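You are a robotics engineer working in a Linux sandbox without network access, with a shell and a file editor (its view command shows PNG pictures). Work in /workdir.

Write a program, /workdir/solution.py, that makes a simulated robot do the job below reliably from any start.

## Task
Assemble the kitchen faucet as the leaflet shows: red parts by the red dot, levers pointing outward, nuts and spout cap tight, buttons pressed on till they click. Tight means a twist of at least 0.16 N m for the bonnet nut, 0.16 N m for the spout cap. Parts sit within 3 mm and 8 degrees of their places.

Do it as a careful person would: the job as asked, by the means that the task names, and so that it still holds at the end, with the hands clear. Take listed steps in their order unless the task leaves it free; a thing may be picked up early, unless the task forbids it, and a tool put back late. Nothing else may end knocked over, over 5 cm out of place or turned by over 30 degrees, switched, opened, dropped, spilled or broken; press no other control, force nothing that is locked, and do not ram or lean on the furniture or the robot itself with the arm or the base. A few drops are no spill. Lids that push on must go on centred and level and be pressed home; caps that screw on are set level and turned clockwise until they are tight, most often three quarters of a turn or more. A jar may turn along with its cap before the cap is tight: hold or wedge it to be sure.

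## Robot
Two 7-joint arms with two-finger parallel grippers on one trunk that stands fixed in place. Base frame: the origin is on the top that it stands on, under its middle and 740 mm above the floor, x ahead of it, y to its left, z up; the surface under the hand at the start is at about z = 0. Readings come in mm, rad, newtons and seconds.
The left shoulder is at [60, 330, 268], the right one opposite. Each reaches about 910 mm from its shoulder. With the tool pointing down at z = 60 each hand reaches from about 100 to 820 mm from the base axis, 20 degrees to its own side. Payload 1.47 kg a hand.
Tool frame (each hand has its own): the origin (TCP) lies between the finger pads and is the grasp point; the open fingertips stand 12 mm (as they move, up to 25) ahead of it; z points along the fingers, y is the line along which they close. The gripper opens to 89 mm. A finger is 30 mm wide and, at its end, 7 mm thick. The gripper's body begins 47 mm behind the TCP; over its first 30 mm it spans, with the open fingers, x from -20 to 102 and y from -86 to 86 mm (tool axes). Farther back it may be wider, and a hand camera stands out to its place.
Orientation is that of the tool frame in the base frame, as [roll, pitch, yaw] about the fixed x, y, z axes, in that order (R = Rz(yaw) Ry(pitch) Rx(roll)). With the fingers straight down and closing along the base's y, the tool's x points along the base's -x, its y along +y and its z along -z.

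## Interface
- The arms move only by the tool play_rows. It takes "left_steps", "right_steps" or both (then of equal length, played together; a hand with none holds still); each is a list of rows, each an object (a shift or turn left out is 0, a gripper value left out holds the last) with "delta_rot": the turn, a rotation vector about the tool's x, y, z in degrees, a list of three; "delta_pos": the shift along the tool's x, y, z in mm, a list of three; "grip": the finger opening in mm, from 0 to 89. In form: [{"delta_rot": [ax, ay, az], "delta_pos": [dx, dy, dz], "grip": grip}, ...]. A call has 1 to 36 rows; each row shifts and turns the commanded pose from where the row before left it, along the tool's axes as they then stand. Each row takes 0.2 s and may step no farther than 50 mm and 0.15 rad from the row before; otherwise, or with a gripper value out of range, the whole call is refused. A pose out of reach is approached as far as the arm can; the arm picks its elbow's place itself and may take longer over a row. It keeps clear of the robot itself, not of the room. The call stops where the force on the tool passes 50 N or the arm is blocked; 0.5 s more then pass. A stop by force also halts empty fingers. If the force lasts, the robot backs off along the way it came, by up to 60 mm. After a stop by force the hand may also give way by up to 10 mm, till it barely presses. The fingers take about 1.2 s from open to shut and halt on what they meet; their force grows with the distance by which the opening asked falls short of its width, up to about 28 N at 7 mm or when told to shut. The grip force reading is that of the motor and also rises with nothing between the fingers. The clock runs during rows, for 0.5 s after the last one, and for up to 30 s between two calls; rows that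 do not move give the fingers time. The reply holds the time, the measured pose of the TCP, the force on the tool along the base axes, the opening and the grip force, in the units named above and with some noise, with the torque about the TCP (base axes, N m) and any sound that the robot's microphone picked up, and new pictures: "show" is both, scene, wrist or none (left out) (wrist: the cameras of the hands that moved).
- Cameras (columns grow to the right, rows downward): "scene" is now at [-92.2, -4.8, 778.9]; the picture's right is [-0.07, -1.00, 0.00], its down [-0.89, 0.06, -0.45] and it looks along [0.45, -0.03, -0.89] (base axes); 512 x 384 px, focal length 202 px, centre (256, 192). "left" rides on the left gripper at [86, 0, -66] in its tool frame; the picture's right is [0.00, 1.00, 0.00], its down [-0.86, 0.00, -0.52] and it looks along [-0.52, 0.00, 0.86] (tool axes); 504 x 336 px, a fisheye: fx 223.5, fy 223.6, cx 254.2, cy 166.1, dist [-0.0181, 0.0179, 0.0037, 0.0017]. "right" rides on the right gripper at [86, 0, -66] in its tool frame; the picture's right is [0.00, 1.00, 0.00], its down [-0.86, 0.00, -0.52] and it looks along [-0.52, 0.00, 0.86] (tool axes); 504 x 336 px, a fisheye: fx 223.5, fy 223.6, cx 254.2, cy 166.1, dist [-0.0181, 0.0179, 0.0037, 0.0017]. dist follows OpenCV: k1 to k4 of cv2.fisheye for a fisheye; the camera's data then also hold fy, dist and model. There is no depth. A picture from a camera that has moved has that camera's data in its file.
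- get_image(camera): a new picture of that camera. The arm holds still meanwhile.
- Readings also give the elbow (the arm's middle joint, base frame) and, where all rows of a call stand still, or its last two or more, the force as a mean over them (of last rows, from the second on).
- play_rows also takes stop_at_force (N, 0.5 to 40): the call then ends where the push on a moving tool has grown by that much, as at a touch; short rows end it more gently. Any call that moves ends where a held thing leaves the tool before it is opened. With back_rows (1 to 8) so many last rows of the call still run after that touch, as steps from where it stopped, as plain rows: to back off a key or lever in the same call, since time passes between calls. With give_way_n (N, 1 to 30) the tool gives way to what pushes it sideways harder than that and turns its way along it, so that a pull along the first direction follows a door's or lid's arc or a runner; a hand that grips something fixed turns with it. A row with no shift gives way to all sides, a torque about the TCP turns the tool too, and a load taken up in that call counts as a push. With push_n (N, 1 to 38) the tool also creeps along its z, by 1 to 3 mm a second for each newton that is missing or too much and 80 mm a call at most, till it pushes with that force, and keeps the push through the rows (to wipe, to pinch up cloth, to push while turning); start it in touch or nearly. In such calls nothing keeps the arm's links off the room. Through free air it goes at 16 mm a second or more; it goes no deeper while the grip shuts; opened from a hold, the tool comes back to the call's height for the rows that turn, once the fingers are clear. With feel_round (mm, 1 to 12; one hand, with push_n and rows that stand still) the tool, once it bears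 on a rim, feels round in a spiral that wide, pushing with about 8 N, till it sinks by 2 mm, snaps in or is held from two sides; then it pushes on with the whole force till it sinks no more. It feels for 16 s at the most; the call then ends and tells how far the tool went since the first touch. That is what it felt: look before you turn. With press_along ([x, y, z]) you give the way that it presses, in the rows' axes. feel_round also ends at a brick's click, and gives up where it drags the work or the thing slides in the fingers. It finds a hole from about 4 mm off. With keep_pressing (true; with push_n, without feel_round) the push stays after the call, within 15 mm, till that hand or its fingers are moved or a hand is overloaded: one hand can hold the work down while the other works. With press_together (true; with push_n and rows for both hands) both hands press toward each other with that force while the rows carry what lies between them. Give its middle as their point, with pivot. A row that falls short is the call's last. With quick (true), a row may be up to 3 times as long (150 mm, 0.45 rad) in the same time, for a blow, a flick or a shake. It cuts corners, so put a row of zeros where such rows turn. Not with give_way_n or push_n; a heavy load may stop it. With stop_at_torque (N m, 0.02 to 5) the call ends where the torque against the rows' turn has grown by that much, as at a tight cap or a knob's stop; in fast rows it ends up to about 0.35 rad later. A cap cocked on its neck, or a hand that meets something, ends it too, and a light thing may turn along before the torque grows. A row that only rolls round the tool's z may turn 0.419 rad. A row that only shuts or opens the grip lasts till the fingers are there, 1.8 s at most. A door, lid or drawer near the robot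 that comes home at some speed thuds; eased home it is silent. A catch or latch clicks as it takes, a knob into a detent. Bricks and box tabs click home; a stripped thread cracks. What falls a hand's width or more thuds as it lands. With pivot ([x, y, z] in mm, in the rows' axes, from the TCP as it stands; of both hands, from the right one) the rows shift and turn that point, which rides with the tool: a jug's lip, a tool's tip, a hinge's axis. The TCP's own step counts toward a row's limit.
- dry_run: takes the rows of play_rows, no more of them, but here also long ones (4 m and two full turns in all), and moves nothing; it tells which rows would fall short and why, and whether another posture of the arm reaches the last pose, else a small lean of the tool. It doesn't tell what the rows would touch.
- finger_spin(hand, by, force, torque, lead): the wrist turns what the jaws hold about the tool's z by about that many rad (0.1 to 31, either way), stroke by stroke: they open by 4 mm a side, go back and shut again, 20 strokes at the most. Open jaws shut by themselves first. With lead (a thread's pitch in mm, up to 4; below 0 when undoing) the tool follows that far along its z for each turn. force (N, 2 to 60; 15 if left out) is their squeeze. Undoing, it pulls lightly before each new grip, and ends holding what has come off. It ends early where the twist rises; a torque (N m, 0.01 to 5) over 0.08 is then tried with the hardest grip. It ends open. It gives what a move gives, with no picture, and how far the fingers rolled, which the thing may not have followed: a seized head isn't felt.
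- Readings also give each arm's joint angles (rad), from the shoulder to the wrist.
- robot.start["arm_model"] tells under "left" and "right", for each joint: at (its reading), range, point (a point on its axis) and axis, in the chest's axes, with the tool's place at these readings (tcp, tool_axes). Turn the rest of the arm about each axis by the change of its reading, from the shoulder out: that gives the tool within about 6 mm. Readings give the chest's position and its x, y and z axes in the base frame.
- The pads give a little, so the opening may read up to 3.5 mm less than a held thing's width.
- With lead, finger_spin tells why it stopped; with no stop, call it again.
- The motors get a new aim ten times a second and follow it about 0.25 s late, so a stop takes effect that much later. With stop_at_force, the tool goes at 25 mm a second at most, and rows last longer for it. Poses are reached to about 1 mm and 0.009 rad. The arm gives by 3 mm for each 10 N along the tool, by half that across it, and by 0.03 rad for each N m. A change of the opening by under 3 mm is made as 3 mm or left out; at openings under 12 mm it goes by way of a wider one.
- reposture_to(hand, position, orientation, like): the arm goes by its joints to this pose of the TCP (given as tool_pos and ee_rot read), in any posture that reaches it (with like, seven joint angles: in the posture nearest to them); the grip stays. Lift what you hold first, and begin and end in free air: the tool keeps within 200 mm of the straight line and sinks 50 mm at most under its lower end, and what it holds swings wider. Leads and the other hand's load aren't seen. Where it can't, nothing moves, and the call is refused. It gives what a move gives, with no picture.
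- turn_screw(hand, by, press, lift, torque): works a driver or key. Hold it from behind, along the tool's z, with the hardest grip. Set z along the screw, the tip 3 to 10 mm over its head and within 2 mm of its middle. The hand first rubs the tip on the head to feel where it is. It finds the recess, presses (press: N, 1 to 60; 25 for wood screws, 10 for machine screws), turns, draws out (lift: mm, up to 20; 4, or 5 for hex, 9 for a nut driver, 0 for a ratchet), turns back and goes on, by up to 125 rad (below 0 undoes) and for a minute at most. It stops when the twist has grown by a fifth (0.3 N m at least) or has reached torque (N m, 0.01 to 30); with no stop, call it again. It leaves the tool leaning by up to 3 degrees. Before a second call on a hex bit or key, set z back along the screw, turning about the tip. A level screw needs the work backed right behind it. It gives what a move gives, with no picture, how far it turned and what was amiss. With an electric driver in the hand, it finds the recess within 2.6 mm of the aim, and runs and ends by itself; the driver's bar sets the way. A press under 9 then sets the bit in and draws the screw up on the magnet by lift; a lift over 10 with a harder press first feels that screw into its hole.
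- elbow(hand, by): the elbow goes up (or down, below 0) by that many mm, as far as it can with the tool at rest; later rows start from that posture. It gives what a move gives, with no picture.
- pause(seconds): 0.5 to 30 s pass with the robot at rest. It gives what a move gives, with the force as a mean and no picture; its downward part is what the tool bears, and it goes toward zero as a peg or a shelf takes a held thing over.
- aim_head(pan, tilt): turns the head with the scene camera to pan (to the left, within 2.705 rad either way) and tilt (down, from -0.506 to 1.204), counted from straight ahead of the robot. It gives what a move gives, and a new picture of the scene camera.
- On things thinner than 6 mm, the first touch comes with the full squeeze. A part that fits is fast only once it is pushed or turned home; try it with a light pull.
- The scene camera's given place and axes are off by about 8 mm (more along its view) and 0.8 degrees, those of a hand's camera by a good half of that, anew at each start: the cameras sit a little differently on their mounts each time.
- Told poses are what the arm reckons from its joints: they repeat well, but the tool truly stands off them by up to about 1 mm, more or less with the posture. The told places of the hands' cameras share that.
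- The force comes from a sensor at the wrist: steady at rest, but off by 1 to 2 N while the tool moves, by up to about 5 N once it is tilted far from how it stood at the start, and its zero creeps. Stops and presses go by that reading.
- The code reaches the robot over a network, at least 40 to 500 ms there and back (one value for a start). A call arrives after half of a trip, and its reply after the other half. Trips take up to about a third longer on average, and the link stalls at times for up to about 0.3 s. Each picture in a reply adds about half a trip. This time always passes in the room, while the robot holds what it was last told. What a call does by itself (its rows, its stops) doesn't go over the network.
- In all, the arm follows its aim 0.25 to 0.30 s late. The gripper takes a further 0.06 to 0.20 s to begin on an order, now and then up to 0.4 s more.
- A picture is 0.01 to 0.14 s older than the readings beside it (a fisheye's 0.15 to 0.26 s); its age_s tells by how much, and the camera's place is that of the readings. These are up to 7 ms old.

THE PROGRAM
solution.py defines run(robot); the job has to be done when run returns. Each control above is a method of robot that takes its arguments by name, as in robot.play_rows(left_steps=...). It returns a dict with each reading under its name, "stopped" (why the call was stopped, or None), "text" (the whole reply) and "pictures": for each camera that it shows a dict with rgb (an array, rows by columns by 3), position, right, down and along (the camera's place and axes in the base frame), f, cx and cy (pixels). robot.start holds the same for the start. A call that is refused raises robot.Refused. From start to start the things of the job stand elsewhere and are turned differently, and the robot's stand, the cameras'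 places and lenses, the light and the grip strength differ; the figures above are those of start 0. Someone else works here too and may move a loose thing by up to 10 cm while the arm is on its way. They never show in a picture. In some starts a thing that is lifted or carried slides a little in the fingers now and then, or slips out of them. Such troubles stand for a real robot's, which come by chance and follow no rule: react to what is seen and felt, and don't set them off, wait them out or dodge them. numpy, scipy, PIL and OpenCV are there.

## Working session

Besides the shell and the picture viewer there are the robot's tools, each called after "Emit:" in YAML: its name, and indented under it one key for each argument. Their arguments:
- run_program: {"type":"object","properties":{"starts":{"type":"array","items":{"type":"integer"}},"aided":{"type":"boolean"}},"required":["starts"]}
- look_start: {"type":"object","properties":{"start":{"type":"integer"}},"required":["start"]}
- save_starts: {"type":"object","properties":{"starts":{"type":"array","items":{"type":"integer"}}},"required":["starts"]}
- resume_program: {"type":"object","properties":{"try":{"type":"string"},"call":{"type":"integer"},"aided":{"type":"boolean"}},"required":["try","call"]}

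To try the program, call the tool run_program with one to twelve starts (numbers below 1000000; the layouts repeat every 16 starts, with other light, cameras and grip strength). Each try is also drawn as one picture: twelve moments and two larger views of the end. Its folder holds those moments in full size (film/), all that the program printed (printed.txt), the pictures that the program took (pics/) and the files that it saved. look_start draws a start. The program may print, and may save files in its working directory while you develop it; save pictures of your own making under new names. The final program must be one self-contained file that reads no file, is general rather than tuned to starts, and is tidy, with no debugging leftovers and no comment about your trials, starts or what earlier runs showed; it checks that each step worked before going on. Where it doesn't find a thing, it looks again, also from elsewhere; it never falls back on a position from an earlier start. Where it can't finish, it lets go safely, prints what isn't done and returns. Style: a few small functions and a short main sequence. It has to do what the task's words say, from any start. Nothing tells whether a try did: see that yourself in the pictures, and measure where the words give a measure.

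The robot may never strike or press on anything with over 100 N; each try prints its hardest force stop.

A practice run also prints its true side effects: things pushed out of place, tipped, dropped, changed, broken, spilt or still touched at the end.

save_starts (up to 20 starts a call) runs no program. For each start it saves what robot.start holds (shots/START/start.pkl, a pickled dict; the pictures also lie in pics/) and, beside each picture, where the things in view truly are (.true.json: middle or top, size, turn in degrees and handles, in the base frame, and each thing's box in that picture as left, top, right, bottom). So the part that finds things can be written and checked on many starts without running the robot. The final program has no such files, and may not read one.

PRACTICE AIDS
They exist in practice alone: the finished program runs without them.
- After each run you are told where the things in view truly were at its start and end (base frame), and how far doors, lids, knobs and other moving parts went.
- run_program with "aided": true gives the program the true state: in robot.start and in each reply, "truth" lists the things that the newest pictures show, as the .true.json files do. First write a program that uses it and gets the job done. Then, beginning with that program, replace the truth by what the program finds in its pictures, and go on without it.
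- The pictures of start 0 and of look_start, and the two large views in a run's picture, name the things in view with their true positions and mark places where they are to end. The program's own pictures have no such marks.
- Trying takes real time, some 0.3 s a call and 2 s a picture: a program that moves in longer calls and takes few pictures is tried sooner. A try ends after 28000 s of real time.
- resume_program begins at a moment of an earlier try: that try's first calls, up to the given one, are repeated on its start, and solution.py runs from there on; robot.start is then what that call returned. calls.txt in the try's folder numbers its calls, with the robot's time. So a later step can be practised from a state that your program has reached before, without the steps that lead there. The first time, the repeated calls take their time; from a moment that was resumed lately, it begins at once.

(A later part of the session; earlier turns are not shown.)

View /workdir/runs/002_start1/pics/000_scene.png

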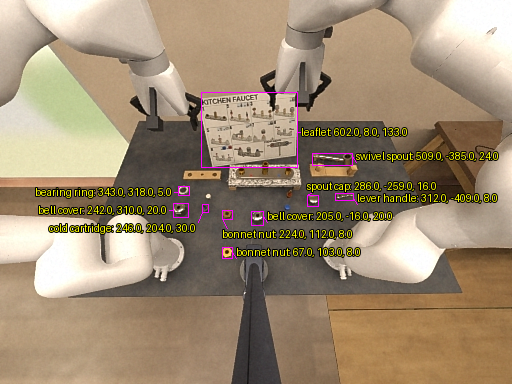

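```bash
cd /workdir && mkdir -p dev && cat > dev/lay.py <<'E'
import json,glob,pickle,numpy as np,cv2
for s in range(16):
    T={}
    for c in ['scene','left','right']:
        for t in json.load(open(f'shots/{s}/pics/000_{c}.true.json'))['things']:
            T[(t['name'],tuple(t['centre']))]=t
    print('---',s,len(T))
    for k in sorted(T): 
        t=T[k]; print('  ',t['name'],t['centre'],t['size'],t['yaw'],t['tilt'],t['foot_top_z'],{a:b for a,b in t.items() if a not in('name','centre','size','yaw','tilt','foot_top_z','box')} or '')
ims=[]
for s in range(16):
    d=pickle.load(open(f'shots/{s}/start.pkl','rb'))
    im=d['pictures']['scene']['rgb'][60:290,110:400]
    ims.append(cv2.resize(im,None,fx=1.7,fy=1.7,interpolation=cv2.INTER_CUBIC))
M=np.vstack([np.hstack(ims[i*4:i*4+4]) for i in range(4)])
cv2.imwrite('dev/m.png',M[...,::-1])
E
python3 dev/lay.py
```

```text
--- 0 15
   bearing ring [342.0, 343.0, 5.0] [43.0, 43.0, 9.0] 91.0 0 [0.0, 9.0] 
   bell cover [268.0, 302.0, 20.0] [51.0, 51.0, 40.0] 67.0 0 [0.0, 40.0] 
   bell cover [506.0, 253.0, 20.0] [51.0, 51.0, 40.0] 169.0 0 [0.0, 40.0] 
   bonnet nut [173.0, 4.0, 8.0] [34.0, 39.0, 15.0] -149.0 0 [0.0, 15.0] 
   bonnet nut [299.0, 65.0, 8.0] [34.0, 39.0, 15.0] 24.0 0 [0.0, 15.0] 
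   cold button [178.0, -219.0, 6.0] [21.0, 21.0, 13.0] -17.0 0 [0.0, 13.0] 
   cold cartridge [489.0, -53.0, 30.0] [24.0, 24.0, 60.0] -104.0 0 [0.0, 60.0] 
   hot button [202.0, -262.0, 6.0] [21.0, 21.0, 13.0] 75.0 0 [0.0, 13.0] 
   hot cartridge [476.0, 135.0, 30.0] [24.0, 24.0, 60.0] 133.0 0 [0.0, 60.0] 
   leaflet [654.0, -36.0, 133.0] [420.0, 193.0, 265.0] -83.0 0 [0.0, 265.0] 
   lever handle [145.0, -169.0, 8.0] [79.0, 26.0, 16.0] -169.0 0 [0.0, 16.0] 
   lever handle [186.0, -110.0, 8.0] [79.0, 26.0, 16.0] -4.0 0 [0.0, 16.0] 
   spout cap [339.0, -264.0, 16.0] [40.0, 40.0, 32.0] 27.0 0 [0.0, 32.0] 
   spray diverter [419.0, 362.0, 14.0] [19.0, 19.0, 27.0] -9.0 0 [0.0, 28.0] 
   swivel spout [375.0, -396.0, 29.0] [40.0, 182.0, 87.0] 144.0 15 [-37.0, 95.0] 
--- 1 14
   bearing ring [343.0, 318.0, 5.0] [43.0, 43.0, 9.0] 97.0 0 [0.0, 9.0] 
   bell cover [205.0, -16.0, 20.0] [51.0, 51.0, 40.0] 155.0 0 [0.0, 40.0] 
   bell cover [242.0, 310.0, 20.0] [51.0, 51.0, 40.0] -61.0 0 [0.0, 40.0] 
   bonnet nut [67.0, 103.0, 8.0] [34.0, 39.0, 15.0] -165.0 0 [0.0, 15.0] 
   bonnet nut [224.0, 112.0, 8.0] [34.0, 39.0, 15.0] 129.0 0 [0.0, 15.0] 
   cold button [254.0, -146.0, 6.0] [21.0, 21.0, 13.0] -179.0 0 [0.0, 13.0] 
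   cold cartridge [246.0, 204.0, 30.0] [24.0, 24.0, 60.0] -160.0 0 [0.0, 60.0] 
   hot button [132.0, -192.0, 6.0] [21.0, 21.0, 13.0] -57.0 0 [0.0, 13.0] 
   hot cartridge [310.0, -158.0, 30.0] [24.0, 24.0, 60.0] -86.0 0 [0.0, 60.0] 
   leaflet [602.0, 8.0, 133.0] [420.0, 193.0, 265.0] -81.0 0 [0.0, 265.0] 
   lever handle [312.0, -409.0, 8.0] [79.0, 26.0, 16.0] -81.0 0 [0.0, 16.0] 
   spout cap [286.0, -259.0, 16.0] [40.0, 40.0, 32.0] -167.0 0 [0.0, 32.0] 
   spray diverter [302.0, 197.0, 14.0] [19.0, 19.0, 27.0] -35.0 0 [0.0, 28.0] 
   swivel spout [509.0, -385.0, 24.0] [40.0, 182.0, 87.0] 174.0 20 [-48.0, 96.0] 
--- 2 15
   bearing ring [314.0, 262.0, 5.0] [43.0, 43.0, 9.0] 26.0 0 [0.0, 9.0] 
   bell cover [127.0, -88.0, 20.0] [51.0, 51.0, 40.0] -140.0 0 [0.0, 40.0] 
   bell cover [307.0, 170.0, 20.0] [51.0, 51.0, 40.0] -58.0 0 [0.0, 40.0] 
   bonnet nut [189.0, -11.0, 8.0] [34.0, 39.0, 15.0] -3.0 0 [0.0, 15.0] 
   bonnet nut [208.0, -133.0, 8.0] [34.0, 39.0, 15.0] -27.0 0 [0.0, 15.0] 
   cold button [239.0, -341.0, 6.0] [21.0, 21.0, 13.0] 51.0 0 [0.0, 13.0] 
   cold cartridge [334.0, 67.0, 30.0] [24.0, 24.0, 60.0] -176.0 0 [0.0, 60.0] 
   hot button [161.0, -310.0, 6.0] [21.0, 21.0, 13.0] -57.0 0 [0.0, 13.0] 
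   hot cartridge [137.0, 124.0, 30.0] [24.0, 24.0, 60.0] -140.0 0 [0.0, 60.0] 
   leaflet [659.0, -184.0, 133.0] [420.0, 193.0, 265.0] -90.0 0 [0.0, 265.0] 
   lever handle [103.0, -453.0, 8.0] [79.0, 26.0, 16.0] -140.0 0 [0.0, 16.0] 
   lever handle [496.0, -304.0, 8.0] [79.0, 26.0, 16.0] 101.0 0 [0.0, 16.0] 
   spout cap [326.0, -162.0, 16.0] [40.0, 40.0, 32.0] 157.0 0 [0.0, 32.0] 
   spray diverter [271.0, 51.0, 14.0] [19.0, 19.0, 27.0] 156.0 0 [0.0, 28.0] 
   swivel spout [343.0, -517.0, 25.0] [40.0, 182.0, 87.0] -43.0 23 [-49.0, 98.0] 
--- 3 14
   bearing ring [494.0, 3.0, 5.0] [43.0, 43.0, 9.0] 79.0 0 [0.0, 9.0] 
   bell cover [92.0, 50.0, 20.0] [51.0, 51.0, 40.0] 95.0 0 [0.0, 40.0] 
   bell cover [579.0, 212.0, 20.0] [51.0, 51.0, 40.0] -159.0 0 [0.0, 40.0] 
   bonnet nut [156.0, -18.0, 8.0] [34.0, 39.0, 15.0] -88.0 0 [0.0, 15.0] 
   bonnet nut [304.0, 156.0, 8.0] [34.0, 39.0, 15.0] 94.0 0 [0.0, 15.0] 
   cold button [146.0, -235.0, 6.0] [21.0, 21.0, 13.0] 29.0 0 [0.0, 13.0] 
   cold cartridge [462.0, 286.0, 30.0] [24.0, 24.0, 60.0] 33.0 0 [0.0, 60.0] 
   hot button [180.0, -305.0, 6.0] [21.0, 21.0, 13.0] -139.0 0 [0.0, 13.0] 
   hot cartridge [188.0, 189.0, 30.0] [24.0, 24.0, 60.0] 42.0 0 [0.0, 60.0] 
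   lever handle [283.0, -1.0, 8.0] [79.0, 26.0, 16.0] -173.0 0 [0.0, 16.0] 
   lever handle [332.0, -402.0, 8.0] [79.0, 26.0, 16.0] 169.0 0 [0.0, 16.0] 
   spout cap [315.0, -298.0, 16.0] [40.0, 40.0, 32.0] 63.0 0 [0.0, 32.0] 
   spray diverter [350.0, 262.0, 14.0] [19.0, 19.0, 27.0] 167.0 0 [0.0, 28.0] 
   swivel spout [440.0, -372.0, 25.0] [40.0, 182.0, 87.0] -141.0 22 [-49.0, 99.0] 
--- 4 15
   bearing ring [297.0, 501.0, 5.0] [43.0, 43.0, 9.0] 123.0 0 [0.0, 9.0] 
   bell cover [289.0, 253.0, 20.0] [51.0, 51.0, 40.0] -110.0 0 [0.0, 40.0] 
   bell cover [320.0, 402.0, 20.0] [51.0, 51.0, 40.0] -31.0 0 [0.0, 40.0] 
   bonnet nut [182.0, 222.0, 8.0] [34.0, 39.0, 15.0] -21.0 0 [0.0, 15.0] 
   bonnet nut [256.0, 20.0, 8.0] [34.0, 39.0, 15.0] 174.0 0 [0.0, 15.0] 
   cold button [182.0, -37.0, 6.0] [21.0, 21.0, 13.0] -102.0 0 [0.0, 13.0] 
   cold cartridge [300.0, 82.0, 30.0] [24.0, 24.0, 60.0] -138.0 0 [0.0, 60.0] 
   hot button [187.0, -93.0, 6.0] [21.0, 21.0, 13.0] -120.0 0 [0.0, 13.0] 
   hot cartridge [107.0, 140.0, 30.0] [24.0, 24.0, 60.0] 133.0 0 [0.0, 60.0] 
   leaflet [601.0, 167.0, 133.0] [420.0, 193.0, 265.0] -103.0 0 [0.0, 265.0] 
   lever handle [61.0, -196.0, 8.0] [79.0, 26.0, 16.0] 57.0 0 [0.0, 16.0] 
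   lever handle [185.0, -327.0, 8.0] [79.0, 26.0, 16.0] -69.0 0 [0.0, 16.0] 
   spout cap [308.0, -162.0, 16.0] [40.0, 40.0, 32.0] -81.0 0 [0.0, 32.0] 
   spray diverter [319.0, 148.0, 14.0] [19.0, 19.0, 27.0] -1.0 0 [0.0, 28.0] 
   swivel spout [475.0, -229.0, 24.0] [40.0, 182.0, 87.0] -69.0 20 [-48.0, 96.0] 
--- 5 15
   bearing ring [226.0, 72.0, 5.0] [43.0, 43.0, 9.0] -127.0 0 [0.0, 9.0] 
   bell cover [281.0, 371.0, 20.0] [51.0, 51.0, 40.0] 93.0 0 [0.0, 40.0] 
   bell cover [506.0, 435.0, 20.0] [51.0, 51.0, 40.0] -43.0 0 [0.0, 40.0] 
   bonnet nut [77.0, 61.0, 8.0] [34.0, 39.0, 15.0] -180.0 0 [0.0, 15.0] 
   bonnet nut [232.0, 219.0, 8.0] [34.0, 39.0, 15.0] 22.0 0 [0.0, 15.0] 
   cold button [294.0, -32.0, 6.0] [21.0, 21.0, 13.0] 149.0 0 [0.0, 13.0] 
   cold cartridge [215.0, 297.0, 30.0] [24.0, 24.0, 60.0] 73.0 0 [0.0, 60.0] 
   hot button [131.0, -211.0, 6.0] [21.0, 21.0, 13.0] -62.0 0 [0.0, 13.0] 
   hot cartridge [459.0, 304.0, 30.0] [24.0, 24.0, 60.0] 69.0 0 [0.0, 60.0] 
   leaflet [620.0, 122.0, 133.0] [420.0, 193.0, 265.0] -88.0 0 [0.0, 265.0] 
   lever handle [219.0, -172.0, 8.0] [79.0, 26.0, 16.0] 86.0 0 [0.0, 16.0] 
   lever handle [313.0, -320.0, 8.0] [79.0, 26.0, 16.0] -93.0 0 [0.0, 16.0] 
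   spout cap [278.0, -224.0, 16.0] [40.0, 40.0, 32.0] -156.0 0 [0.0, 32.0] 
   spray diverter [340.0, 376.0, 14.0] [19.0, 19.0, 27.0] 52.0 0 [0.0, 28.0] 
   swivel spout [438.0, -330.0, 55.0] [40.0, 182.0, 87.0] -10.0 0 [12.0, 99.0] 
--- 6 15
   bearing ring [105.0, 62.0, 5.0] [43.0, 43.0, 9.0] 103.0 0 [0.0, 9.0] 
   bell cover [266.0, -84.0, 20.0] [51.0, 51.0, 40.0] -112.0 0 [0.0, 40.0] 
   bell cover [306.0, 221.0, 20.0] [51.0, 51.0, 40.0] 19.0 0 [0.0, 40.0] 
   bonnet nut [205.0, 336.0, 8.0] [34.0, 39.0, 15.0] 27.0 0 [0.0, 15.0] 
   bonnet nut [299.0, 27.0, 8.0] [34.0, 39.0, 15.0] -86.0 0 [0.0, 15.0] 
   cold button [150.0, -236.0, 6.0] [21.0, 21.0, 13.0] 22.0 0 [0.0, 13.0] 
   cold cartridge [487.0, 270.0, 30.0] [24.0, 24.0, 60.0] -169.0 0 [0.0, 60.0] 
   hot button [181.0, -194.0, 6.0] [21.0, 21.0, 13.0] 8.0 0 [0.0, 13.0] 
   hot cartridge [483.0, 21.0, 30.0] [24.0, 24.0, 60.0] -26.0 0 [0.0, 60.0] 
   leaflet [638.0, 13.0, 133.0] [420.0, 193.0, 265.0] -95.0 0 [0.0, 265.0] 
   lever handle [158.0, -405.0, 8.0] [79.0, 26.0, 16.0] 52.0 0 [0.0, 16.0] 
   lever handle [331.0, -393.0, 8.0] [79.0, 26.0, 16.0] 59.0 0 [0.0, 16.0] 
   spout cap [315.0, -301.0, 16.0] [40.0, 40.0, 32.0] 176.0 0 [0.0, 32.0] 
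   spray diverter [357.0, 350.0, 14.0] [19.0, 19.0, 27.0] 46.0 0 [0.0, 28.0] 
   swivel spout [495.0, -382.0, 31.0] [40.0, 182.0, 87.0] 64.0 25 [-47.0, 109.0] 
--- 7 15
   bearing ring [228.0, 232.0, 5.0] [43.0, 43.0, 9.0] -13.0 0 [0.0, 9.0] 
   bell cover [327.0, 83.0, 20.0] [51.0, 51.0, 40.0] 125.0 0 [0.0, 40.0] 
   bell cover [587.0, 56.0, 20.0] [51.0, 51.0, 40.0] -42.0 0 [0.0, 40.0] 
   bonnet nut [189.0, 165.0, 8.0] [34.0, 39.0, 15.0] -134.0 0 [0.0, 15.0] 
   bonnet nut [214.0, -14.0, 8.0] [34.0, 39.0, 15.0] -122.0 0 [0.0, 15.0] 
   cold button [197.0, -149.0, 6.0] [21.0, 21.0, 13.0] -83.0 0 [0.0, 13.0] 
   cold cartridge [328.0, -192.0, 30.0] [24.0, 24.0, 60.0] 174.0 0 [0.0, 60.0] 
   hot button [299.0, -293.0, 6.0] [21.0, 21.0, 13.0] -120.0 0 [0.0, 13.0] 
   hot cartridge [332.0, 229.0, 30.0] [24.0, 24.0, 60.0] -174.0 0 [0.0, 60.0] 
   leaflet [615.0, -252.0, 133.0] [420.0, 193.0, 265.0] -90.0 0 [0.0, 265.0] 
   lever handle [136.0, -543.0, 8.0] [79.0, 26.0, 16.0] 61.0 0 [0.0, 16.0] 
   lever handle [298.0, -136.0, 8.0] [79.0, 26.0, 16.0] 16.0 0 [0.0, 16.0] 
   spout cap [193.0, -237.0, 16.0] [40.0, 40.0, 32.0] -6.0 0 [0.0, 32.0] 
   spray diverter [209.0, -94.0, 14.0] [19.0, 19.0, 27.0] -171.0 0 [0.0, 28.0] 
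   swivel spout [352.0, -511.0, 24.0] [40.0, 182.0, 87.0] 171.0 20 [-48.0, 96.0] 
--- 8 15
   bearing ring [334.0, 270.0, 5.0] [43.0, 43.0, 9.0] -178.0 0 [0.0, 9.0] 
   bell cover [283.0, -122.0, 20.0] [51.0, 51.0, 40.0] 82.0 0 [0.0, 40.0] 
   bell cover [518.0, 126.0, 20.0] [51.0, 51.0, 40.0] -7.0 0 [0.0, 40.0] 
   bonnet nut [162.0, 205.0, 8.0] [34.0, 39.0, 15.0] -122.0 0 [0.0, 15.0] 
   bonnet nut [261.0, 48.0, 8.0] [34.0, 39.0, 15.0] 132.0 0 [0.0, 15.0] 
   cold button [270.0, -223.0, 6.0] [21.0, 21.0, 13.0] 115.0 0 [0.0, 13.0] 
   cold cartridge [283.0, 181.0, 30.0] [24.0, 24.0, 60.0] 117.0 0 [0.0, 60.0] 
   hot button [216.0, -417.0, 6.0] [21.0, 21.0, 13.0] 123.0 0 [0.0, 13.0] 
   hot cartridge [270.0, -54.0, 30.0] [24.0, 24.0, 60.0] 57.0 0 [0.0, 60.0] 
   leaflet [621.0, -175.0, 133.0] [420.0, 193.0, 265.0] -84.0 0 [0.0, 265.0] 
   lever handle [112.0, -453.0, 8.0] [79.0, 26.0, 16.0] -9.0 0 [0.0, 16.0] 
   lever handle [340.0, -584.0, 8.0] [79.0, 26.0, 16.0] -32.0 0 [0.0, 16.0] 
   spout cap [288.0, -394.0, 16.0] [40.0, 40.0, 32.0] 70.0 0 [0.0, 32.0] 
   spray diverter [344.0, 129.0, 14.0] [19.0, 19.0, 27.0] 164.0 0 [0.0, 28.0] 
   swivel spout [505.0, -537.0, 24.0] [40.0, 182.0, 87.0] 169.0 20 [-48.0, 96.0] 
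--- 9 15
   bearing ring [555.0, 269.0, 5.0] [43.0, 43.0, 9.0] -49.0 0 [0.0, 9.0] 
   bell cover [283.0, 163.0, 20.0] [51.0, 51.0, 40.0] -137.0 0 [0.0, 40.0] 
   bell cover [322.0, 74.0, 20.0] [51.0, 51.0, 40.0] 12.0 0 [0.0, 40.0] 
   bonnet nut [187.0, -120.0, 8.0] [34.0, 39.0, 15.0] 20.0 0 [0.0, 15.0] 
   bonnet nut [188.0, 155.0, 8.0] [34.0, 39.0, 15.0] 13.0 0 [0.0, 15.0] 
   cold button [281.0, -370.0, 6.0] [21.0, 21.0, 13.0] 131.0 0 [0.0, 13.0] 
   cold cartridge [91.0, 109.0, 30.0] [24.0, 24.0, 60.0] -166.0 0 [0.0, 60.0] 
   hot button [273.0, -466.0, 6.0] [21.0, 21.0, 13.0] 123.0 0 [0.0, 13.0] 
   hot cartridge [333.0, 330.0, 30.0] [24.0, 24.0, 60.0] 18.0 0 [0.0, 60.0] 
   leaflet [588.0, -120.0, 133.0] [420.0, 193.0, 265.0] -89.0 0 [0.0, 265.0] 
   lever handle [237.0, -286.0, 8.0] [79.0, 26.0, 16.0] 27.0 0 [0.0, 16.0] 
   lever handle [241.0, -571.0, 8.0] [79.0, 26.0, 16.0] 17.0 0 [0.0, 16.0] 
   spout cap [275.0, -175.0, 16.0] [40.0, 40.0, 32.0] 156.0 0 [0.0, 32.0] 
   spray diverter [327.0, -1.0, 14.0] [19.0, 19.0, 27.0] -33.0 0 [0.0, 28.0] 
   swivel spout [443.0, -446.0, 25.0] [40.0, 182.0, 87.0] -77.0 22 [-49.0, 100.0] 
--- 10 15
   bearing ring [248.0, 318.0, 5.0] [43.0, 43.0, 9.0] -69.0 0 [0.0, 9.0] 
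   bell cover [309.0, -55.0, 20.0] [51.0, 51.0, 40.0] 62.0 0 [0.0, 40.0] 
   bell cover [553.0, 231.0, 20.0] [51.0, 51.0, 40.0] 38.0 0 [0.0, 40.0] 
   bonnet nut [251.0, 135.0, 8.0] [34.0, 39.0, 15.0] -90.0 0 [0.0, 15.0] 
   bonnet nut [325.0, 222.0, 8.0] [34.0, 39.0, 15.0] 151.0 0 [0.0, 15.0] 
   cold button [249.0, -284.0, 6.0] [21.0, 21.0, 13.0] -117.0 0 [0.0, 13.0] 
   cold cartridge [418.0, 144.0, 30.0] [24.0, 24.0, 60.0] -128.0 0 [0.0, 60.0] 
   hot button [262.0, -393.0, 6.0] [21.0, 21.0, 13.0] 153.0 0 [0.0, 13.0] 
   hot cartridge [323.0, -130.0, 30.0] [24.0, 24.0, 60.0] 80.0 0 [0.0, 60.0] 
   leaflet [639.0, -115.0, 133.0] [420.0, 193.0, 265.0] -91.0 0 [0.0, 265.0] 
   lever handle [294.0, 27.0, 8.0] [79.0, 26.0, 16.0] -174.0 0 [0.0, 16.0] 
   lever handle [330.0, -372.0, 8.0] [79.0, 26.0, 16.0] 5.0 0 [0.0, 16.0] 
   spout cap [296.0, -185.0, 16.0] [40.0, 40.0, 32.0] 158.0 0 [0.0, 32.0] 
   spray diverter [177.0, 181.0, 14.0] [19.0, 19.0, 27.0] -94.0 0 [0.0, 28.0] 
   swivel spout [345.0, -363.0, 24.0] [40.0, 182.0, 87.0] 155.0 20 [-48.0, 96.0] 
--- 11 14
   bearing ring [259.0, 378.0, 5.0] [43.0, 43.0, 9.0] -118.0 0 [0.0, 9.0] 
   bell cover [189.0, 268.0, 20.0] [51.0, 51.0, 40.0] -112.0 0 [0.0, 40.0] 
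   bell cover [277.0, 57.0, 20.0] [51.0, 51.0, 40.0] 13.0 0 [0.0, 40.0] 
   bonnet nut [135.0, 92.0, 8.0] [34.0, 39.0, 15.0] 135.0 0 [0.0, 15.0] 
   bonnet nut [239.0, 186.0, 8.0] [34.0, 39.0, 15.0] 179.0 0 [0.0, 15.0] 
   cold button [300.0, -25.0, 6.0] [21.0, 21.0, 13.0] 59.0 0 [0.0, 13.0] 
   cold cartridge [523.0, 288.0, 30.0] [24.0, 24.0, 60.0] -135.0 0 [0.0, 60.0] 
   hot button [144.0, -229.0, 6.0] [21.0, 21.0, 13.0] -49.0 0 [0.0, 13.0] 
   hot cartridge [296.0, -75.0, 30.0] [24.0, 24.0, 60.0] 113.0 0 [0.0, 60.0] 
   lever handle [216.0, -83.0, 8.0] [79.0, 26.0, 16.0] -101.0 0 [0.0, 16.0] 
   lever handle [279.0, -281.0, 8.0] [79.0, 26.0, 16.0] -94.0 0 [0.0, 16.0] 
   spout cap [345.0, -286.0, 16.0] [40.0, 40.0, 32.0] 168.0 0 [0.0, 32.0] 
   spray diverter [498.0, 20.0, 14.0] [19.0, 19.0, 27.0] 136.0 0 [0.0, 28.0] 
   swivel spout [443.0, -435.0, 22.0] [40.0, 182.0, 87.0] -132.0 79 [-14.0, 57.0] 
--- 12 15
   bearing ring [110.0, 51.0, 5.0] [43.0, 43.0, 9.0] -8.0 0 [0.0, 9.0] 
   bell cover [180.0, -169.0, 20.0] [51.0, 51.0, 40.0] 92.0 0 [0.0, 40.0] 
   bell cover [283.0, 133.0, 20.0] [51.0, 51.0, 40.0] 44.0 0 [0.0, 40.0] 
   bonnet nut [161.0, -18.0, 8.0] [34.0, 39.0, 15.0] 71.0 0 [0.0, 15.0] 
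   bonnet nut [259.0, -2.0, 8.0] [34.0, 39.0, 15.0] -169.0 0 [0.0, 15.0] 
   cold button [231.0, -422.0, 6.0] [21.0, 21.0, 13.0] 47.0 0 [0.0, 13.0] 
   cold cartridge [146.0, 179.0, 30.0] [24.0, 24.0, 60.0] -77.0 0 [0.0, 60.0] 
   hot button [181.0, -481.0, 6.0] [21.0, 21.0, 13.0] 117.0 0 [0.0, 13.0] 
   hot cartridge [294.0, 249.0, 30.0] [24.0, 24.0, 60.0] 63.0 0 [0.0, 60.0] 
   leaflet [597.0, -156.0, 133.0] [420.0, 193.0, 265.0] -92.0 0 [0.0, 265.0] 
   lever handle [184.0, -306.0, 8.0] [79.0, 26.0, 16.0] -66.0 0 [0.0, 16.0] 
   lever handle [291.0, -594.0, 8.0] [79.0, 26.0, 16.0] 87.0 0 [0.0, 16.0] 
   spout cap [295.0, -460.0, 16.0] [40.0, 40.0, 32.0] -50.0 0 [0.0, 32.0] 
   spray diverter [463.0, -52.0, 14.0] [19.0, 19.0, 27.0] 37.0 0 [0.0, 28.0] 
   swivel spout [444.0, -559.0, 29.0] [40.0, 182.0, 87.0] -121.0 15 [-36.0, 94.0] 
--- 13 15
   bearing ring [190.0, -56.0, 5.0] [43.0, 43.0, 9.0] 78.0 0 [0.0, 9.0] 
   bell cover [53.0, -101.0, 20.0] [51.0, 51.0, 40.0] 134.0 0 [0.0, 40.0] 
   bell cover [410.0, 167.0, 20.0] [51.0, 51.0, 40.0] 103.0 0 [0.0, 40.0] 
   bonnet nut [86.0, -5.0, 8.0] [34.0, 39.0, 15.0] 111.0 0 [0.0, 15.0] 
   bonnet nut [86.0, 113.0, 8.0] [34.0, 39.0, 15.0] 135.0 0 [0.0, 15.0] 
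   cold button [148.0, -143.0, 6.0] [21.0, 21.0, 13.0] 65.0 0 [0.0, 13.0] 
   cold cartridge [183.0, 314.0, 30.0] [24.0, 24.0, 60.0] -27.0 0 [0.0, 60.0] 
   hot button [195.0, -343.0, 6.0] [21.0, 21.0, 13.0] -12.0 0 [0.0, 13.0] 
   hot cartridge [203.0, -112.0, 30.0] [24.0, 24.0, 60.0] 114.0 0 [0.0, 60.0] 
   leaflet [553.0, -137.0, 133.0] [420.0, 193.0, 265.0] -85.0 0 [0.0, 265.0] 
   lever handle [163.0, -246.0, 8.0] [79.0, 26.0, 16.0] 41.0 0 [0.0, 16.0] 
   lever handle [477.0, -439.0, 8.0] [79.0, 26.0, 16.0] 0.0 0 [0.0, 16.0] 
   spout cap [251.0, -314.0, 16.0] [40.0, 40.0, 32.0] 51.0 0 [0.0, 32.0] 
   spray diverter [405.0, -82.0, 14.0] [19.0, 19.0, 27.0] -136.0 0 [0.0, 28.0] 
   swivel spout [338.0, -430.0, 55.0] [40.0, 182.0, 87.0] -10.0 0 [12.0, 99.0] 
--- 14 15
   bearing ring [89.0, 106.0, 5.0] [43.0, 43.0, 9.0] -21.0 0 [0.0, 9.0] 
   bell cover [238.0, 15.0, 20.0] [51.0, 51.0, 40.0] -77.0 0 [0.0, 40.0] 
   bell cover [322.0, 295.0, 20.0] [51.0, 51.0, 40.0] 63.0 0 [0.0, 40.0] 
   bonnet nut [191.0, 234.0, 8.0] [34.0, 39.0, 15.0] 140.0 0 [0.0, 15.0] 
   bonnet nut [200.0, 311.0, 8.0] [34.0, 39.0, 15.0] 60.0 0 [0.0, 15.0] 
   cold button [241.0, -328.0, 6.0] [21.0, 21.0, 13.0] -143.0 0 [0.0, 13.0] 
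   cold cartridge [387.0, 229.0, 30.0] [24.0, 24.0, 60.0] -94.0 0 [0.0, 60.0] 
   hot button [264.0, -275.0, 6.0] [21.0, 21.0, 13.0] 74.0 0 [0.0, 13.0] 
   hot cartridge [488.0, 244.0, 30.0] [24.0, 24.0, 60.0] -19.0 0 [0.0, 60.0] 
   leaflet [617.0, -15.0, 133.0] [420.0, 193.0, 265.0] -86.0 0 [0.0, 265.0] 
   lever handle [145.0, -45.0, 8.0] [79.0, 26.0, 16.0] 147.0 0 [0.0, 16.0] 
   lever handle [334.0, -8.0, 8.0] [79.0, 26.0, 16.0] -82.0 0 [0.0, 16.0] 
   spout cap [318.0, -225.0, 16.0] [40.0, 40.0, 32.0] -104.0 0 [0.0, 32.0] 
   spray diverter [302.0, 124.0, 14.0] [19.0, 19.0, 27.0] 23.0 0 [0.0, 28.0] 
   swivel spout [503.0, -328.0, 43.0] [40.0, 182.0, 87.0] -131.0 1 [-2.0, 87.0] 
--- 15 15
   bearing ring [252.0, 134.0, 5.0] [43.0, 43.0, 9.0] 124.0 0 [0.0, 9.0] 
   bell cover [339.0, 114.0, 20.0] [51.0, 51.0, 40.0] -37.0 0 [0.0, 40.0] 
   bell cover [483.0, 75.0, 20.0] [51.0, 51.0, 40.0] -85.0 0 [0.0, 40.0] 
   bonnet nut [118.0, 50.0, 8.0] [34.0, 39.0, 15.0] 82.0 0 [0.0, 15.0] 
   bonnet nut [203.0, -46.0, 8.0] [34.0, 39.0, 15.0] 88.0 0 [0.0, 15.0] 
   cold button [148.0, -254.0, 6.0] [21.0, 21.0, 13.0] -86.0 0 [0.0, 13.0] 
   cold cartridge [460.0, 302.0, 30.0] [24.0, 24.0, 60.0] -94.0 0 [0.0, 60.0] 
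   hot button [187.0, -353.0, 6.0] [21.0, 21.0, 13.0] -162.0 0 [0.0, 13.0] 
   hot cartridge [512.0, 136.0, 30.0] [24.0, 24.0, 60.0] -11.0 0 [0.0, 60.0] 
   leaflet [661.0, -94.0, 133.0] [420.0, 193.0, 265.0] -94.0 0 [0.0, 265.0] 
   lever handle [99.0, -511.0, 8.0] [79.0, 26.0, 16.0] -127.0 0 [0.0, 16.0] 
   lever handle [284.0, -223.0, 8.0] [79.0, 26.0, 16.0] -22.0 0 [0.0, 16.0] 
   spout cap [308.0, -380.0, 16.0] [40.0, 40.0, 32.0] -125.0 0 [0.0, 32.0] 
   spray diverter [310.0, -83.0, 14.0] [19.0, 19.0, 27.0] -45.0 0 [0.0, 28.0] 
   swivel spout [487.0, -556.0, 24.0] [40.0, 182.0, 87.0] -51.0 20 [-48.0, 96.0] 
```

View /workdir/dev/m.png

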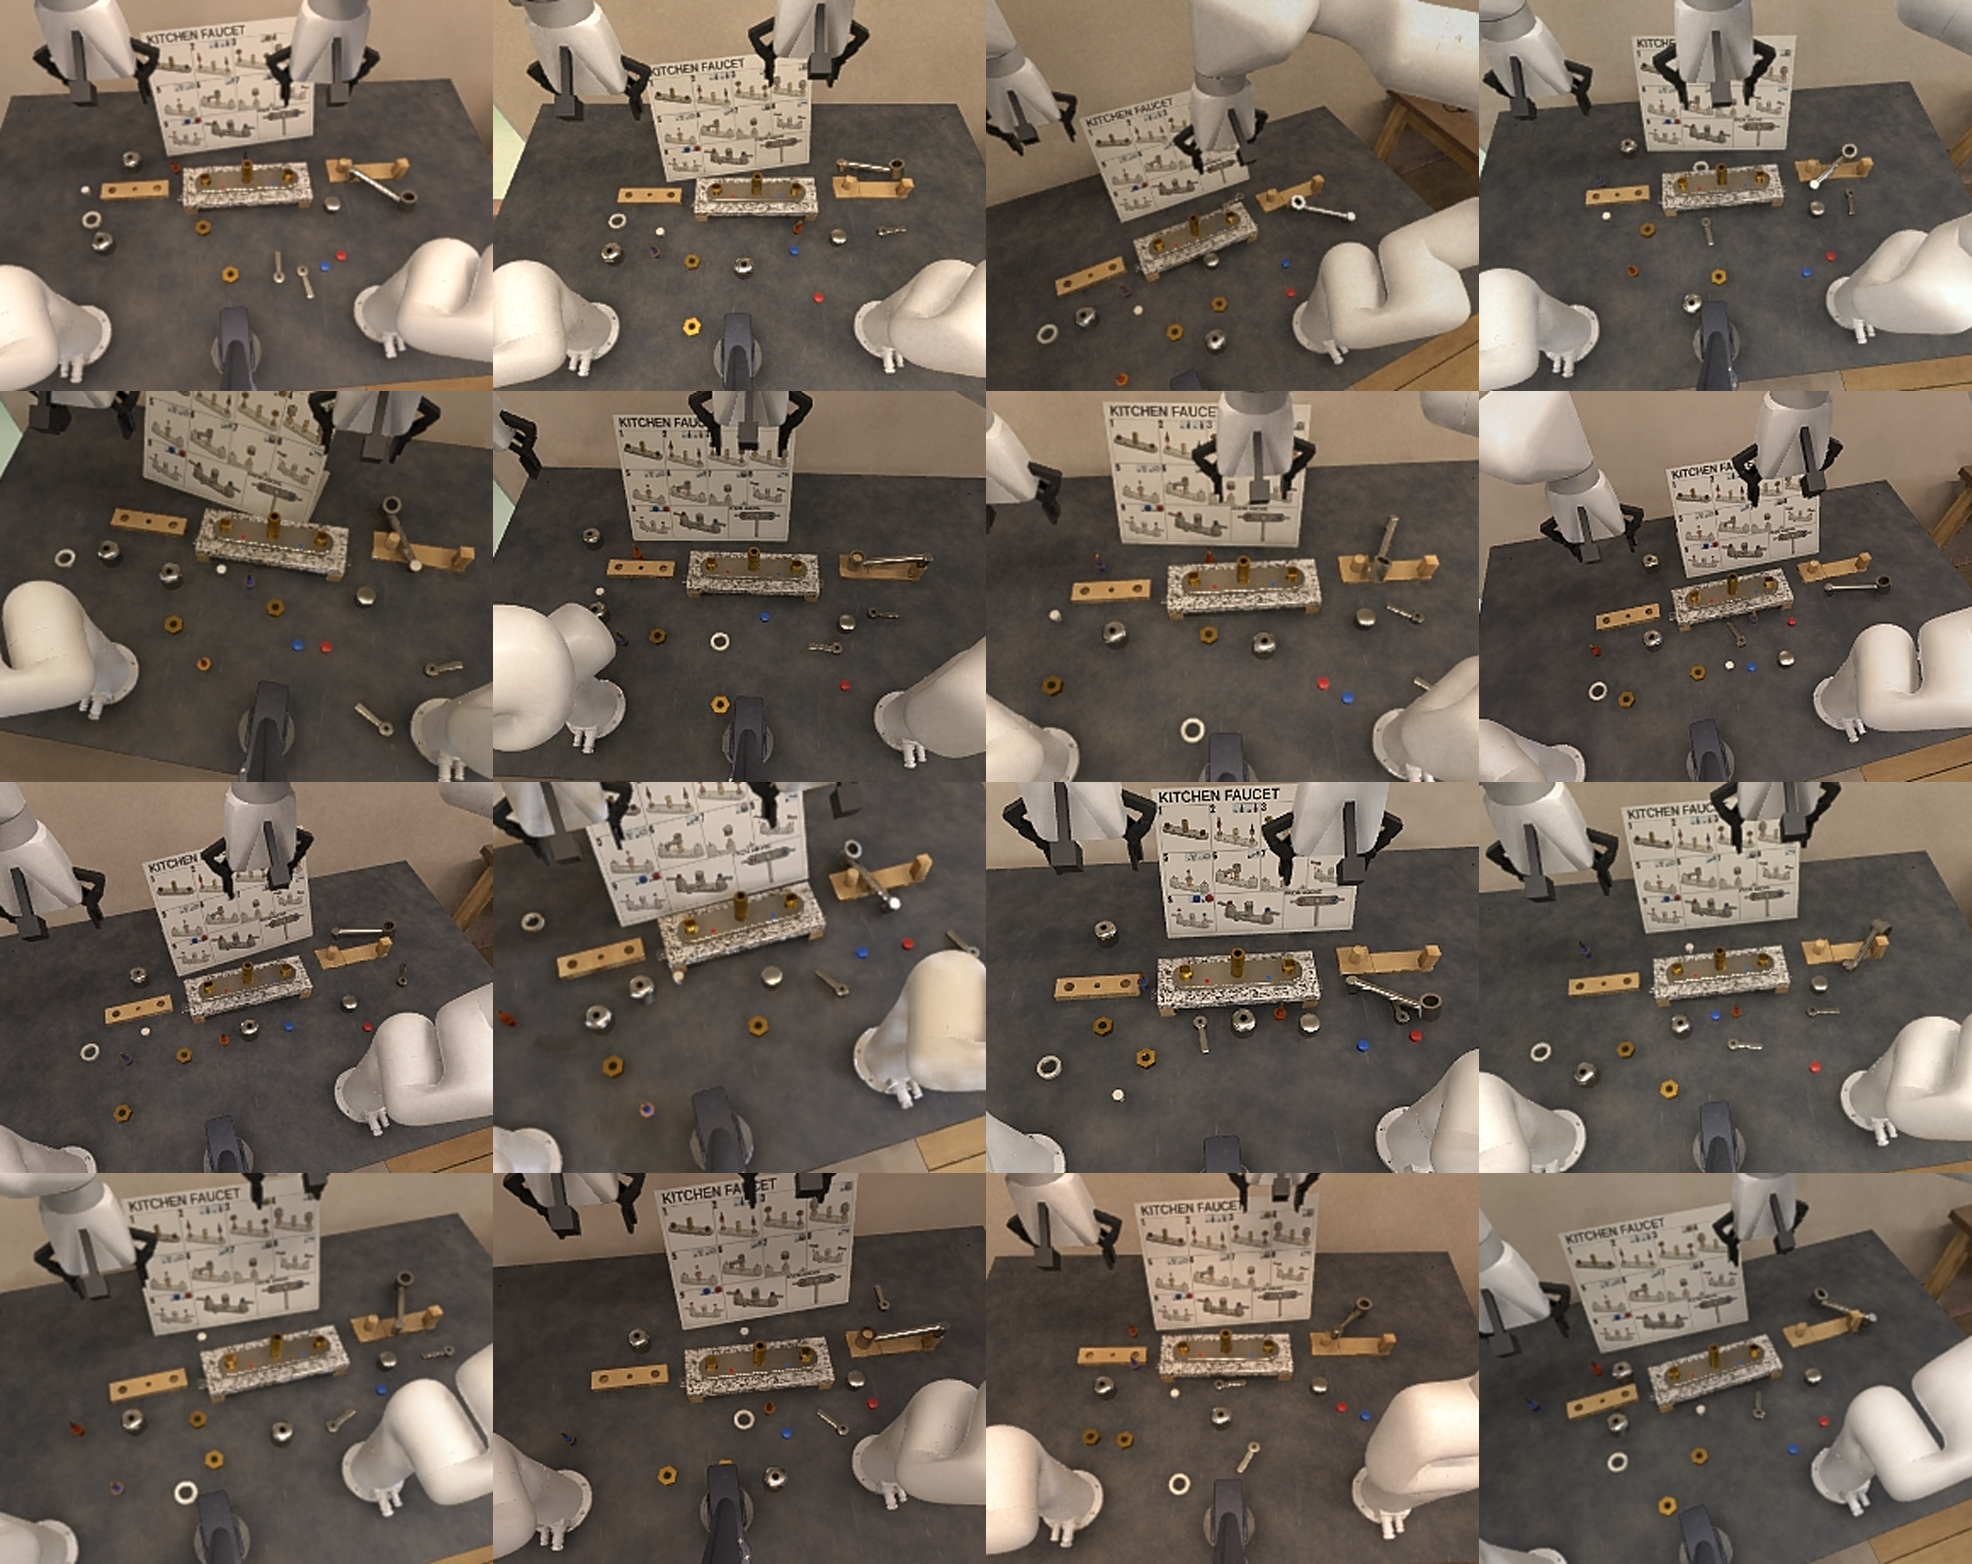

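```bash
cd /workdir && cat > dev/base.py <<'E'
import numpy as np, cv2, pickle, time
from scipy.spatial.transform import Rotation as Rot

def rz(a): return Rot.from_euler('z',a,degrees=True).as_matrix()
def ry(a): return Rot.from_euler('y',a,degrees=True).as_matrix()
def rx(a): return Rot.from_euler('x',a,degrees=True).as_matrix()
DOWN=np.diag([-1.,1,-1])
class Bot:
    def __init__(s,robot):
        s.r=robot; s.last=robot.start; s.n=0; s.log=[]
    def pose(s,h):
        return np.array(s.last[h+'_tool_pos'],float), Rot.from_euler('xyz',s.last[h+'_ee_rot']).as_matrix()
    def call(s,name,**k):
        r=getattr(s.r,name)(**k)
        s.n+=1
        if 'left_tool_pos' in r: s.last=r
        return r
    def rows(s,h,p,R,step=40,astep=0.13,grip=None,frm=None):
        p0,R0=frm or s.pose(h)
        p=np.array(p,float)
        if R is None: R=R0
        rv=Rot.from_matrix(R0.T@R).as_rotvec()
        n=int(max(1,np.ceil(np.linalg.norm(p-p0)/step),np.ceil(np.linalg.norm(rv)/astep)))
        out=[]
        for i in range(n):
            Ri=R0@Rot.from_rotvec(rv*i/n).as_matrix()
            row={'delta_pos':(Ri.T@(p-p0)/n).tolist(),'delta_rot':np.degrees(rv/n).tolist()}
            if grip is not None: row['grip']=grip
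            out.append(row)
        return out
    def move(s,h,p,R=None,step=40,astep=0.13,grip=None,**k):
        rows=s.rows(h,p,R,step,astep,grip)
        while rows:
            part,rows=rows[:36],rows[36:]
            kk=dict(k)
            if rows: kk.pop('show',None)
            r=s.call('play_rows',**{h+'_steps':part},**kk)
            if r['stopped']: break
        return r
    def snap(s,h,tag):
        r=s.call('get_image',camera=h)
        s.keep(r,tag)
        return r
    def keep(s,r,tag):
        pickle.dump(r,open(f'{tag}.pkl','wb'))
E
cat > dev/e1.py <<'E'
def run(robot):
    import os
    print(os.getcwd(), os.path.exists('/workdir/dev/base.py'))
    b=Bot(robot)
    print(robot.start.get('truth'))
    r=b.move('left',[250,380,385],DOWN); print(r['text'])
    # leaflet at (654,-36), yaw -83
    Y=rz(7)
    c=np.array([654,-36,0.])
    i=0
    def campose(cp,R): return np.array(cp)-R@np.array([86,0,-66.])
    for cp,pitch in [((-330,0,330),30),((-240,-110,290),35),((-240,0,290),35),((-240,110,290),35),((-260,110,230),30),((-260,0,230),30),((-260,-110,230),30)]:
        R=Y@ry(-pitch)@DOWN
        p=campose(c+Y@np.array(cp),R)
        r=b.move('right',p,R,grip=89)
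        print(np.round(p),r['text'])
        b.snap('right',f'leaf{i}'); i+=1
E
cat dev/base.py dev/e1.py > solution.py
```

```text
(no output)
```

Emit:
run_program:
  starts: [0]
  aided: true

```text
start 0: the program ran to its end; ended at 15 s after 15 calls; force stops 0; side effects: none; picture: runs/003_start0/film.png
truly, at the start (base frame, mm): hot cartridge middle [476.0, 135.0, 30.0], turned 133.0 degrees; bell cover middle [268.0, 302.0, 20.0], turned 67.0 degrees; lever handle middle [186.0, -110.0, 8.0], turned -4.0 degrees; cold cartridge middle [489.0, -53.0, 30.0], turned -104.0 degrees; bell cover middle [506.0, 253.0, 20.0], turned 169.0 degrees; lever handle middle [145.0, -169.0, 8.0], turned -169.0 degrees; spray diverter middle [419.0, 362.0, 14.0], turned -9.0 degrees; bearing ring middle [342.0, 343.0, 5.0], turned 91.0 degrees; swivel spout middle [375.0, -396.0, 29.0], turned 144.0 degrees; bonnet nut middle [173.0, 4.0, 8.0], turned -149.0 degrees; hot button middle [202.0, -262.0, 6.0], turned 75.0 degrees; bonnet nut middle [299.0, 65.0, 8.0], turned 24.0 degrees; cold button middle [178.0, -219.0, 6.0], turned -17.0 degrees; spout cap middle [339.0, -264.0, 16.0], turned 27.0 degrees; leaflet middle [654.0, -36.0, 133.0], turned -83.0 degrees
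truly, at the end (base frame, mm): hot cartridge middle [476.0, 135.0, 30.0], turned 133.0 degrees; bell cover middle [268.0, 302.0, 20.0], turned 67.0 degrees; lever handle middle [186.0, -110.0, 8.0], turned -4.0 degrees; cold cartridge middle [489.0, -53.0, 30.0], turned -104.0 degrees; bell cover middle [506.0, 253.0, 20.0], turned 169.0 degrees; lever handle middle [145.0, -169.0, 8.0], turned -169.0 degrees; spray diverter middle [419.0, 362.0, 14.0], turned -9.0 degrees; bearing ring middle [342.0, 343.0, 5.0], turned 91.0 degrees; swivel spout middle [375.0, -396.0, 29.0], turned 144.0 degrees; bonnet nut middle [173.0, 4.0, 8.0], turned -149.0 degrees; hot button middle [202.0, -262.0, 6.0], turned 75.0 degrees; bonnet nut middle [299.0, 65.0, 8.0], turned 24.0 degrees; cold button middle [178.0, -219.0, 6.0], turned -17.0 degrees; spout cap middle [339.0, -264.0, 16.0], turned 27.0 degrees; leaflet middle [654.0, -36.0, 133.0], turned -83.0 degrees
0001, 1.0, 0.0], [0.0, 0.0, 1.0]]
head pan, tilt: [-0.07, 1.1]
[489.  55. 216.] time_s: 11.8
left_tool_pos: [249.4, 379.7, 384.7]
left_ee_rot: [3.141, 0.0, 3.141]
left_ft_force: [-0.2, 0.2, -0.1]
left_torque: [-0.04, -0.03, 0.0]
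left_finger_gap: 88.8
left_grasp_force: 0.0
left_joint angles: [0.878, -1.147, -0.422, 2.246, -0.419, 1.972, -2.618]
left_elbow: [-81.1, 534.0, 431.9]
right_tool_pos: [489.6, 54.5, 216.4]
right_ee_rot: [3.133, 0.525, -3.023]
right_ft_force: [-0.4, -0.4, -0.4]
right_torque: [0.06, -0.11, 0.05]
right_finger_gap: 88.8
right_grasp_force: 0.1
right_joint angles: [0.963, 0.131, -0.166, 2.075, -0.555, 0.585, -2.047]
right_elbow: [118.0, -261.1, 552.0]
right joints allow a turn about the tool's z of: [6.109, -1.047]
chest position: [0.1, -0.2, 267.7]
chest axes: [[1.0, 0.0, 0.0], [0.0, 1.0, 0.0], [0.0, 0.0, 1.0]]
head pan, tilt: [-0.07, 1.1]
[503. -55. 216.] time_s: 13.3
left_tool_pos: [249.5, 379.7, 384.7]
left_ee_rot: [3.141, 0.0, 3.141]
left_ft_force: [-0.1, 0.1, 0.0]
left_torque: [-0.01, -0.02, -0.01]
left_finger_gap: 88.8
left_grasp_force: 0.0
left_joint angles: [0.878, -1.147, -0.422, 2.246, -0.417, 1.972, -2.618]
left_elbow: [-81.1, 534.0, 431.9]
right_tool_pos: [502.4, -55.4, 215.2]
right_ee_rot: [-3.138, 0.524, -3.014]
right_ft_force: [-0.6, -0.5, -0.5]
right_torque: [0.06, -0.14, 0.05]
right_finger_gap: 88.8
right_grasp_force: 0.1
right_joint angles: [0.841, -0.065, -0.241, 2.321, -0.565, 0.475, -2.218]
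right_elbow: [91.1, -315.0, 563.8]
right joints allow a turn about the tool's z of: [5.236, -0.873]
chest position: [0.1, -0.2, 267.7]
chest axes: [[1.0, 0.0, 0.0], [0.0, 1.0, 0.0], [0.0, 0.0, 1.0]]
head pan, tilt: [-0.07, 1.1]
[ 516. -164.  216.] time_s: 15.0
left_tool_pos: [249.5, 379.6, 384.7]
left_ee_rot: [3.141, 0.0, 3.141]
left_ft_force: [0.0, 0.2, 0.1]
left_torque: [-0.04, -0.01, -0.01]
left_finger_gap: 88.8
left_grasp_force: 0.1
left_joint angles: [0.878, -1.147, -0.422, 2.246, -0.417, 1.972, -2.618]
left_elbow: [-81.1, 534.0, 431.9]
right_tool_pos: [515.4, -163.2, 216.4]
right_ee_rot: [-3.14, 0.523, -3.021]
right_ft_force: [-0.6, -0.5, 0.0]
right_torque: [0.07, -0.11, 0.06]
right_finger_gap: 88.8
right_grasp_force: 0.0
right_joint angles: [0.829, -0.22, -0.468, 2.477, -0.567, 0.401, -2.443]
right_elbow: [64.8, -360.0, 564.1]
right joints allow a turn about the tool's z of: [6.283, -1.047]
chest position: [0.1, -0.2, 267.7]
chest axes: [[1.0, -0.0001, 0.0], [0.0001, 1.0, 0.0], [0.0, 0.0, 1.0]]
head pan, tilt: [-0.07, 1.1]
```

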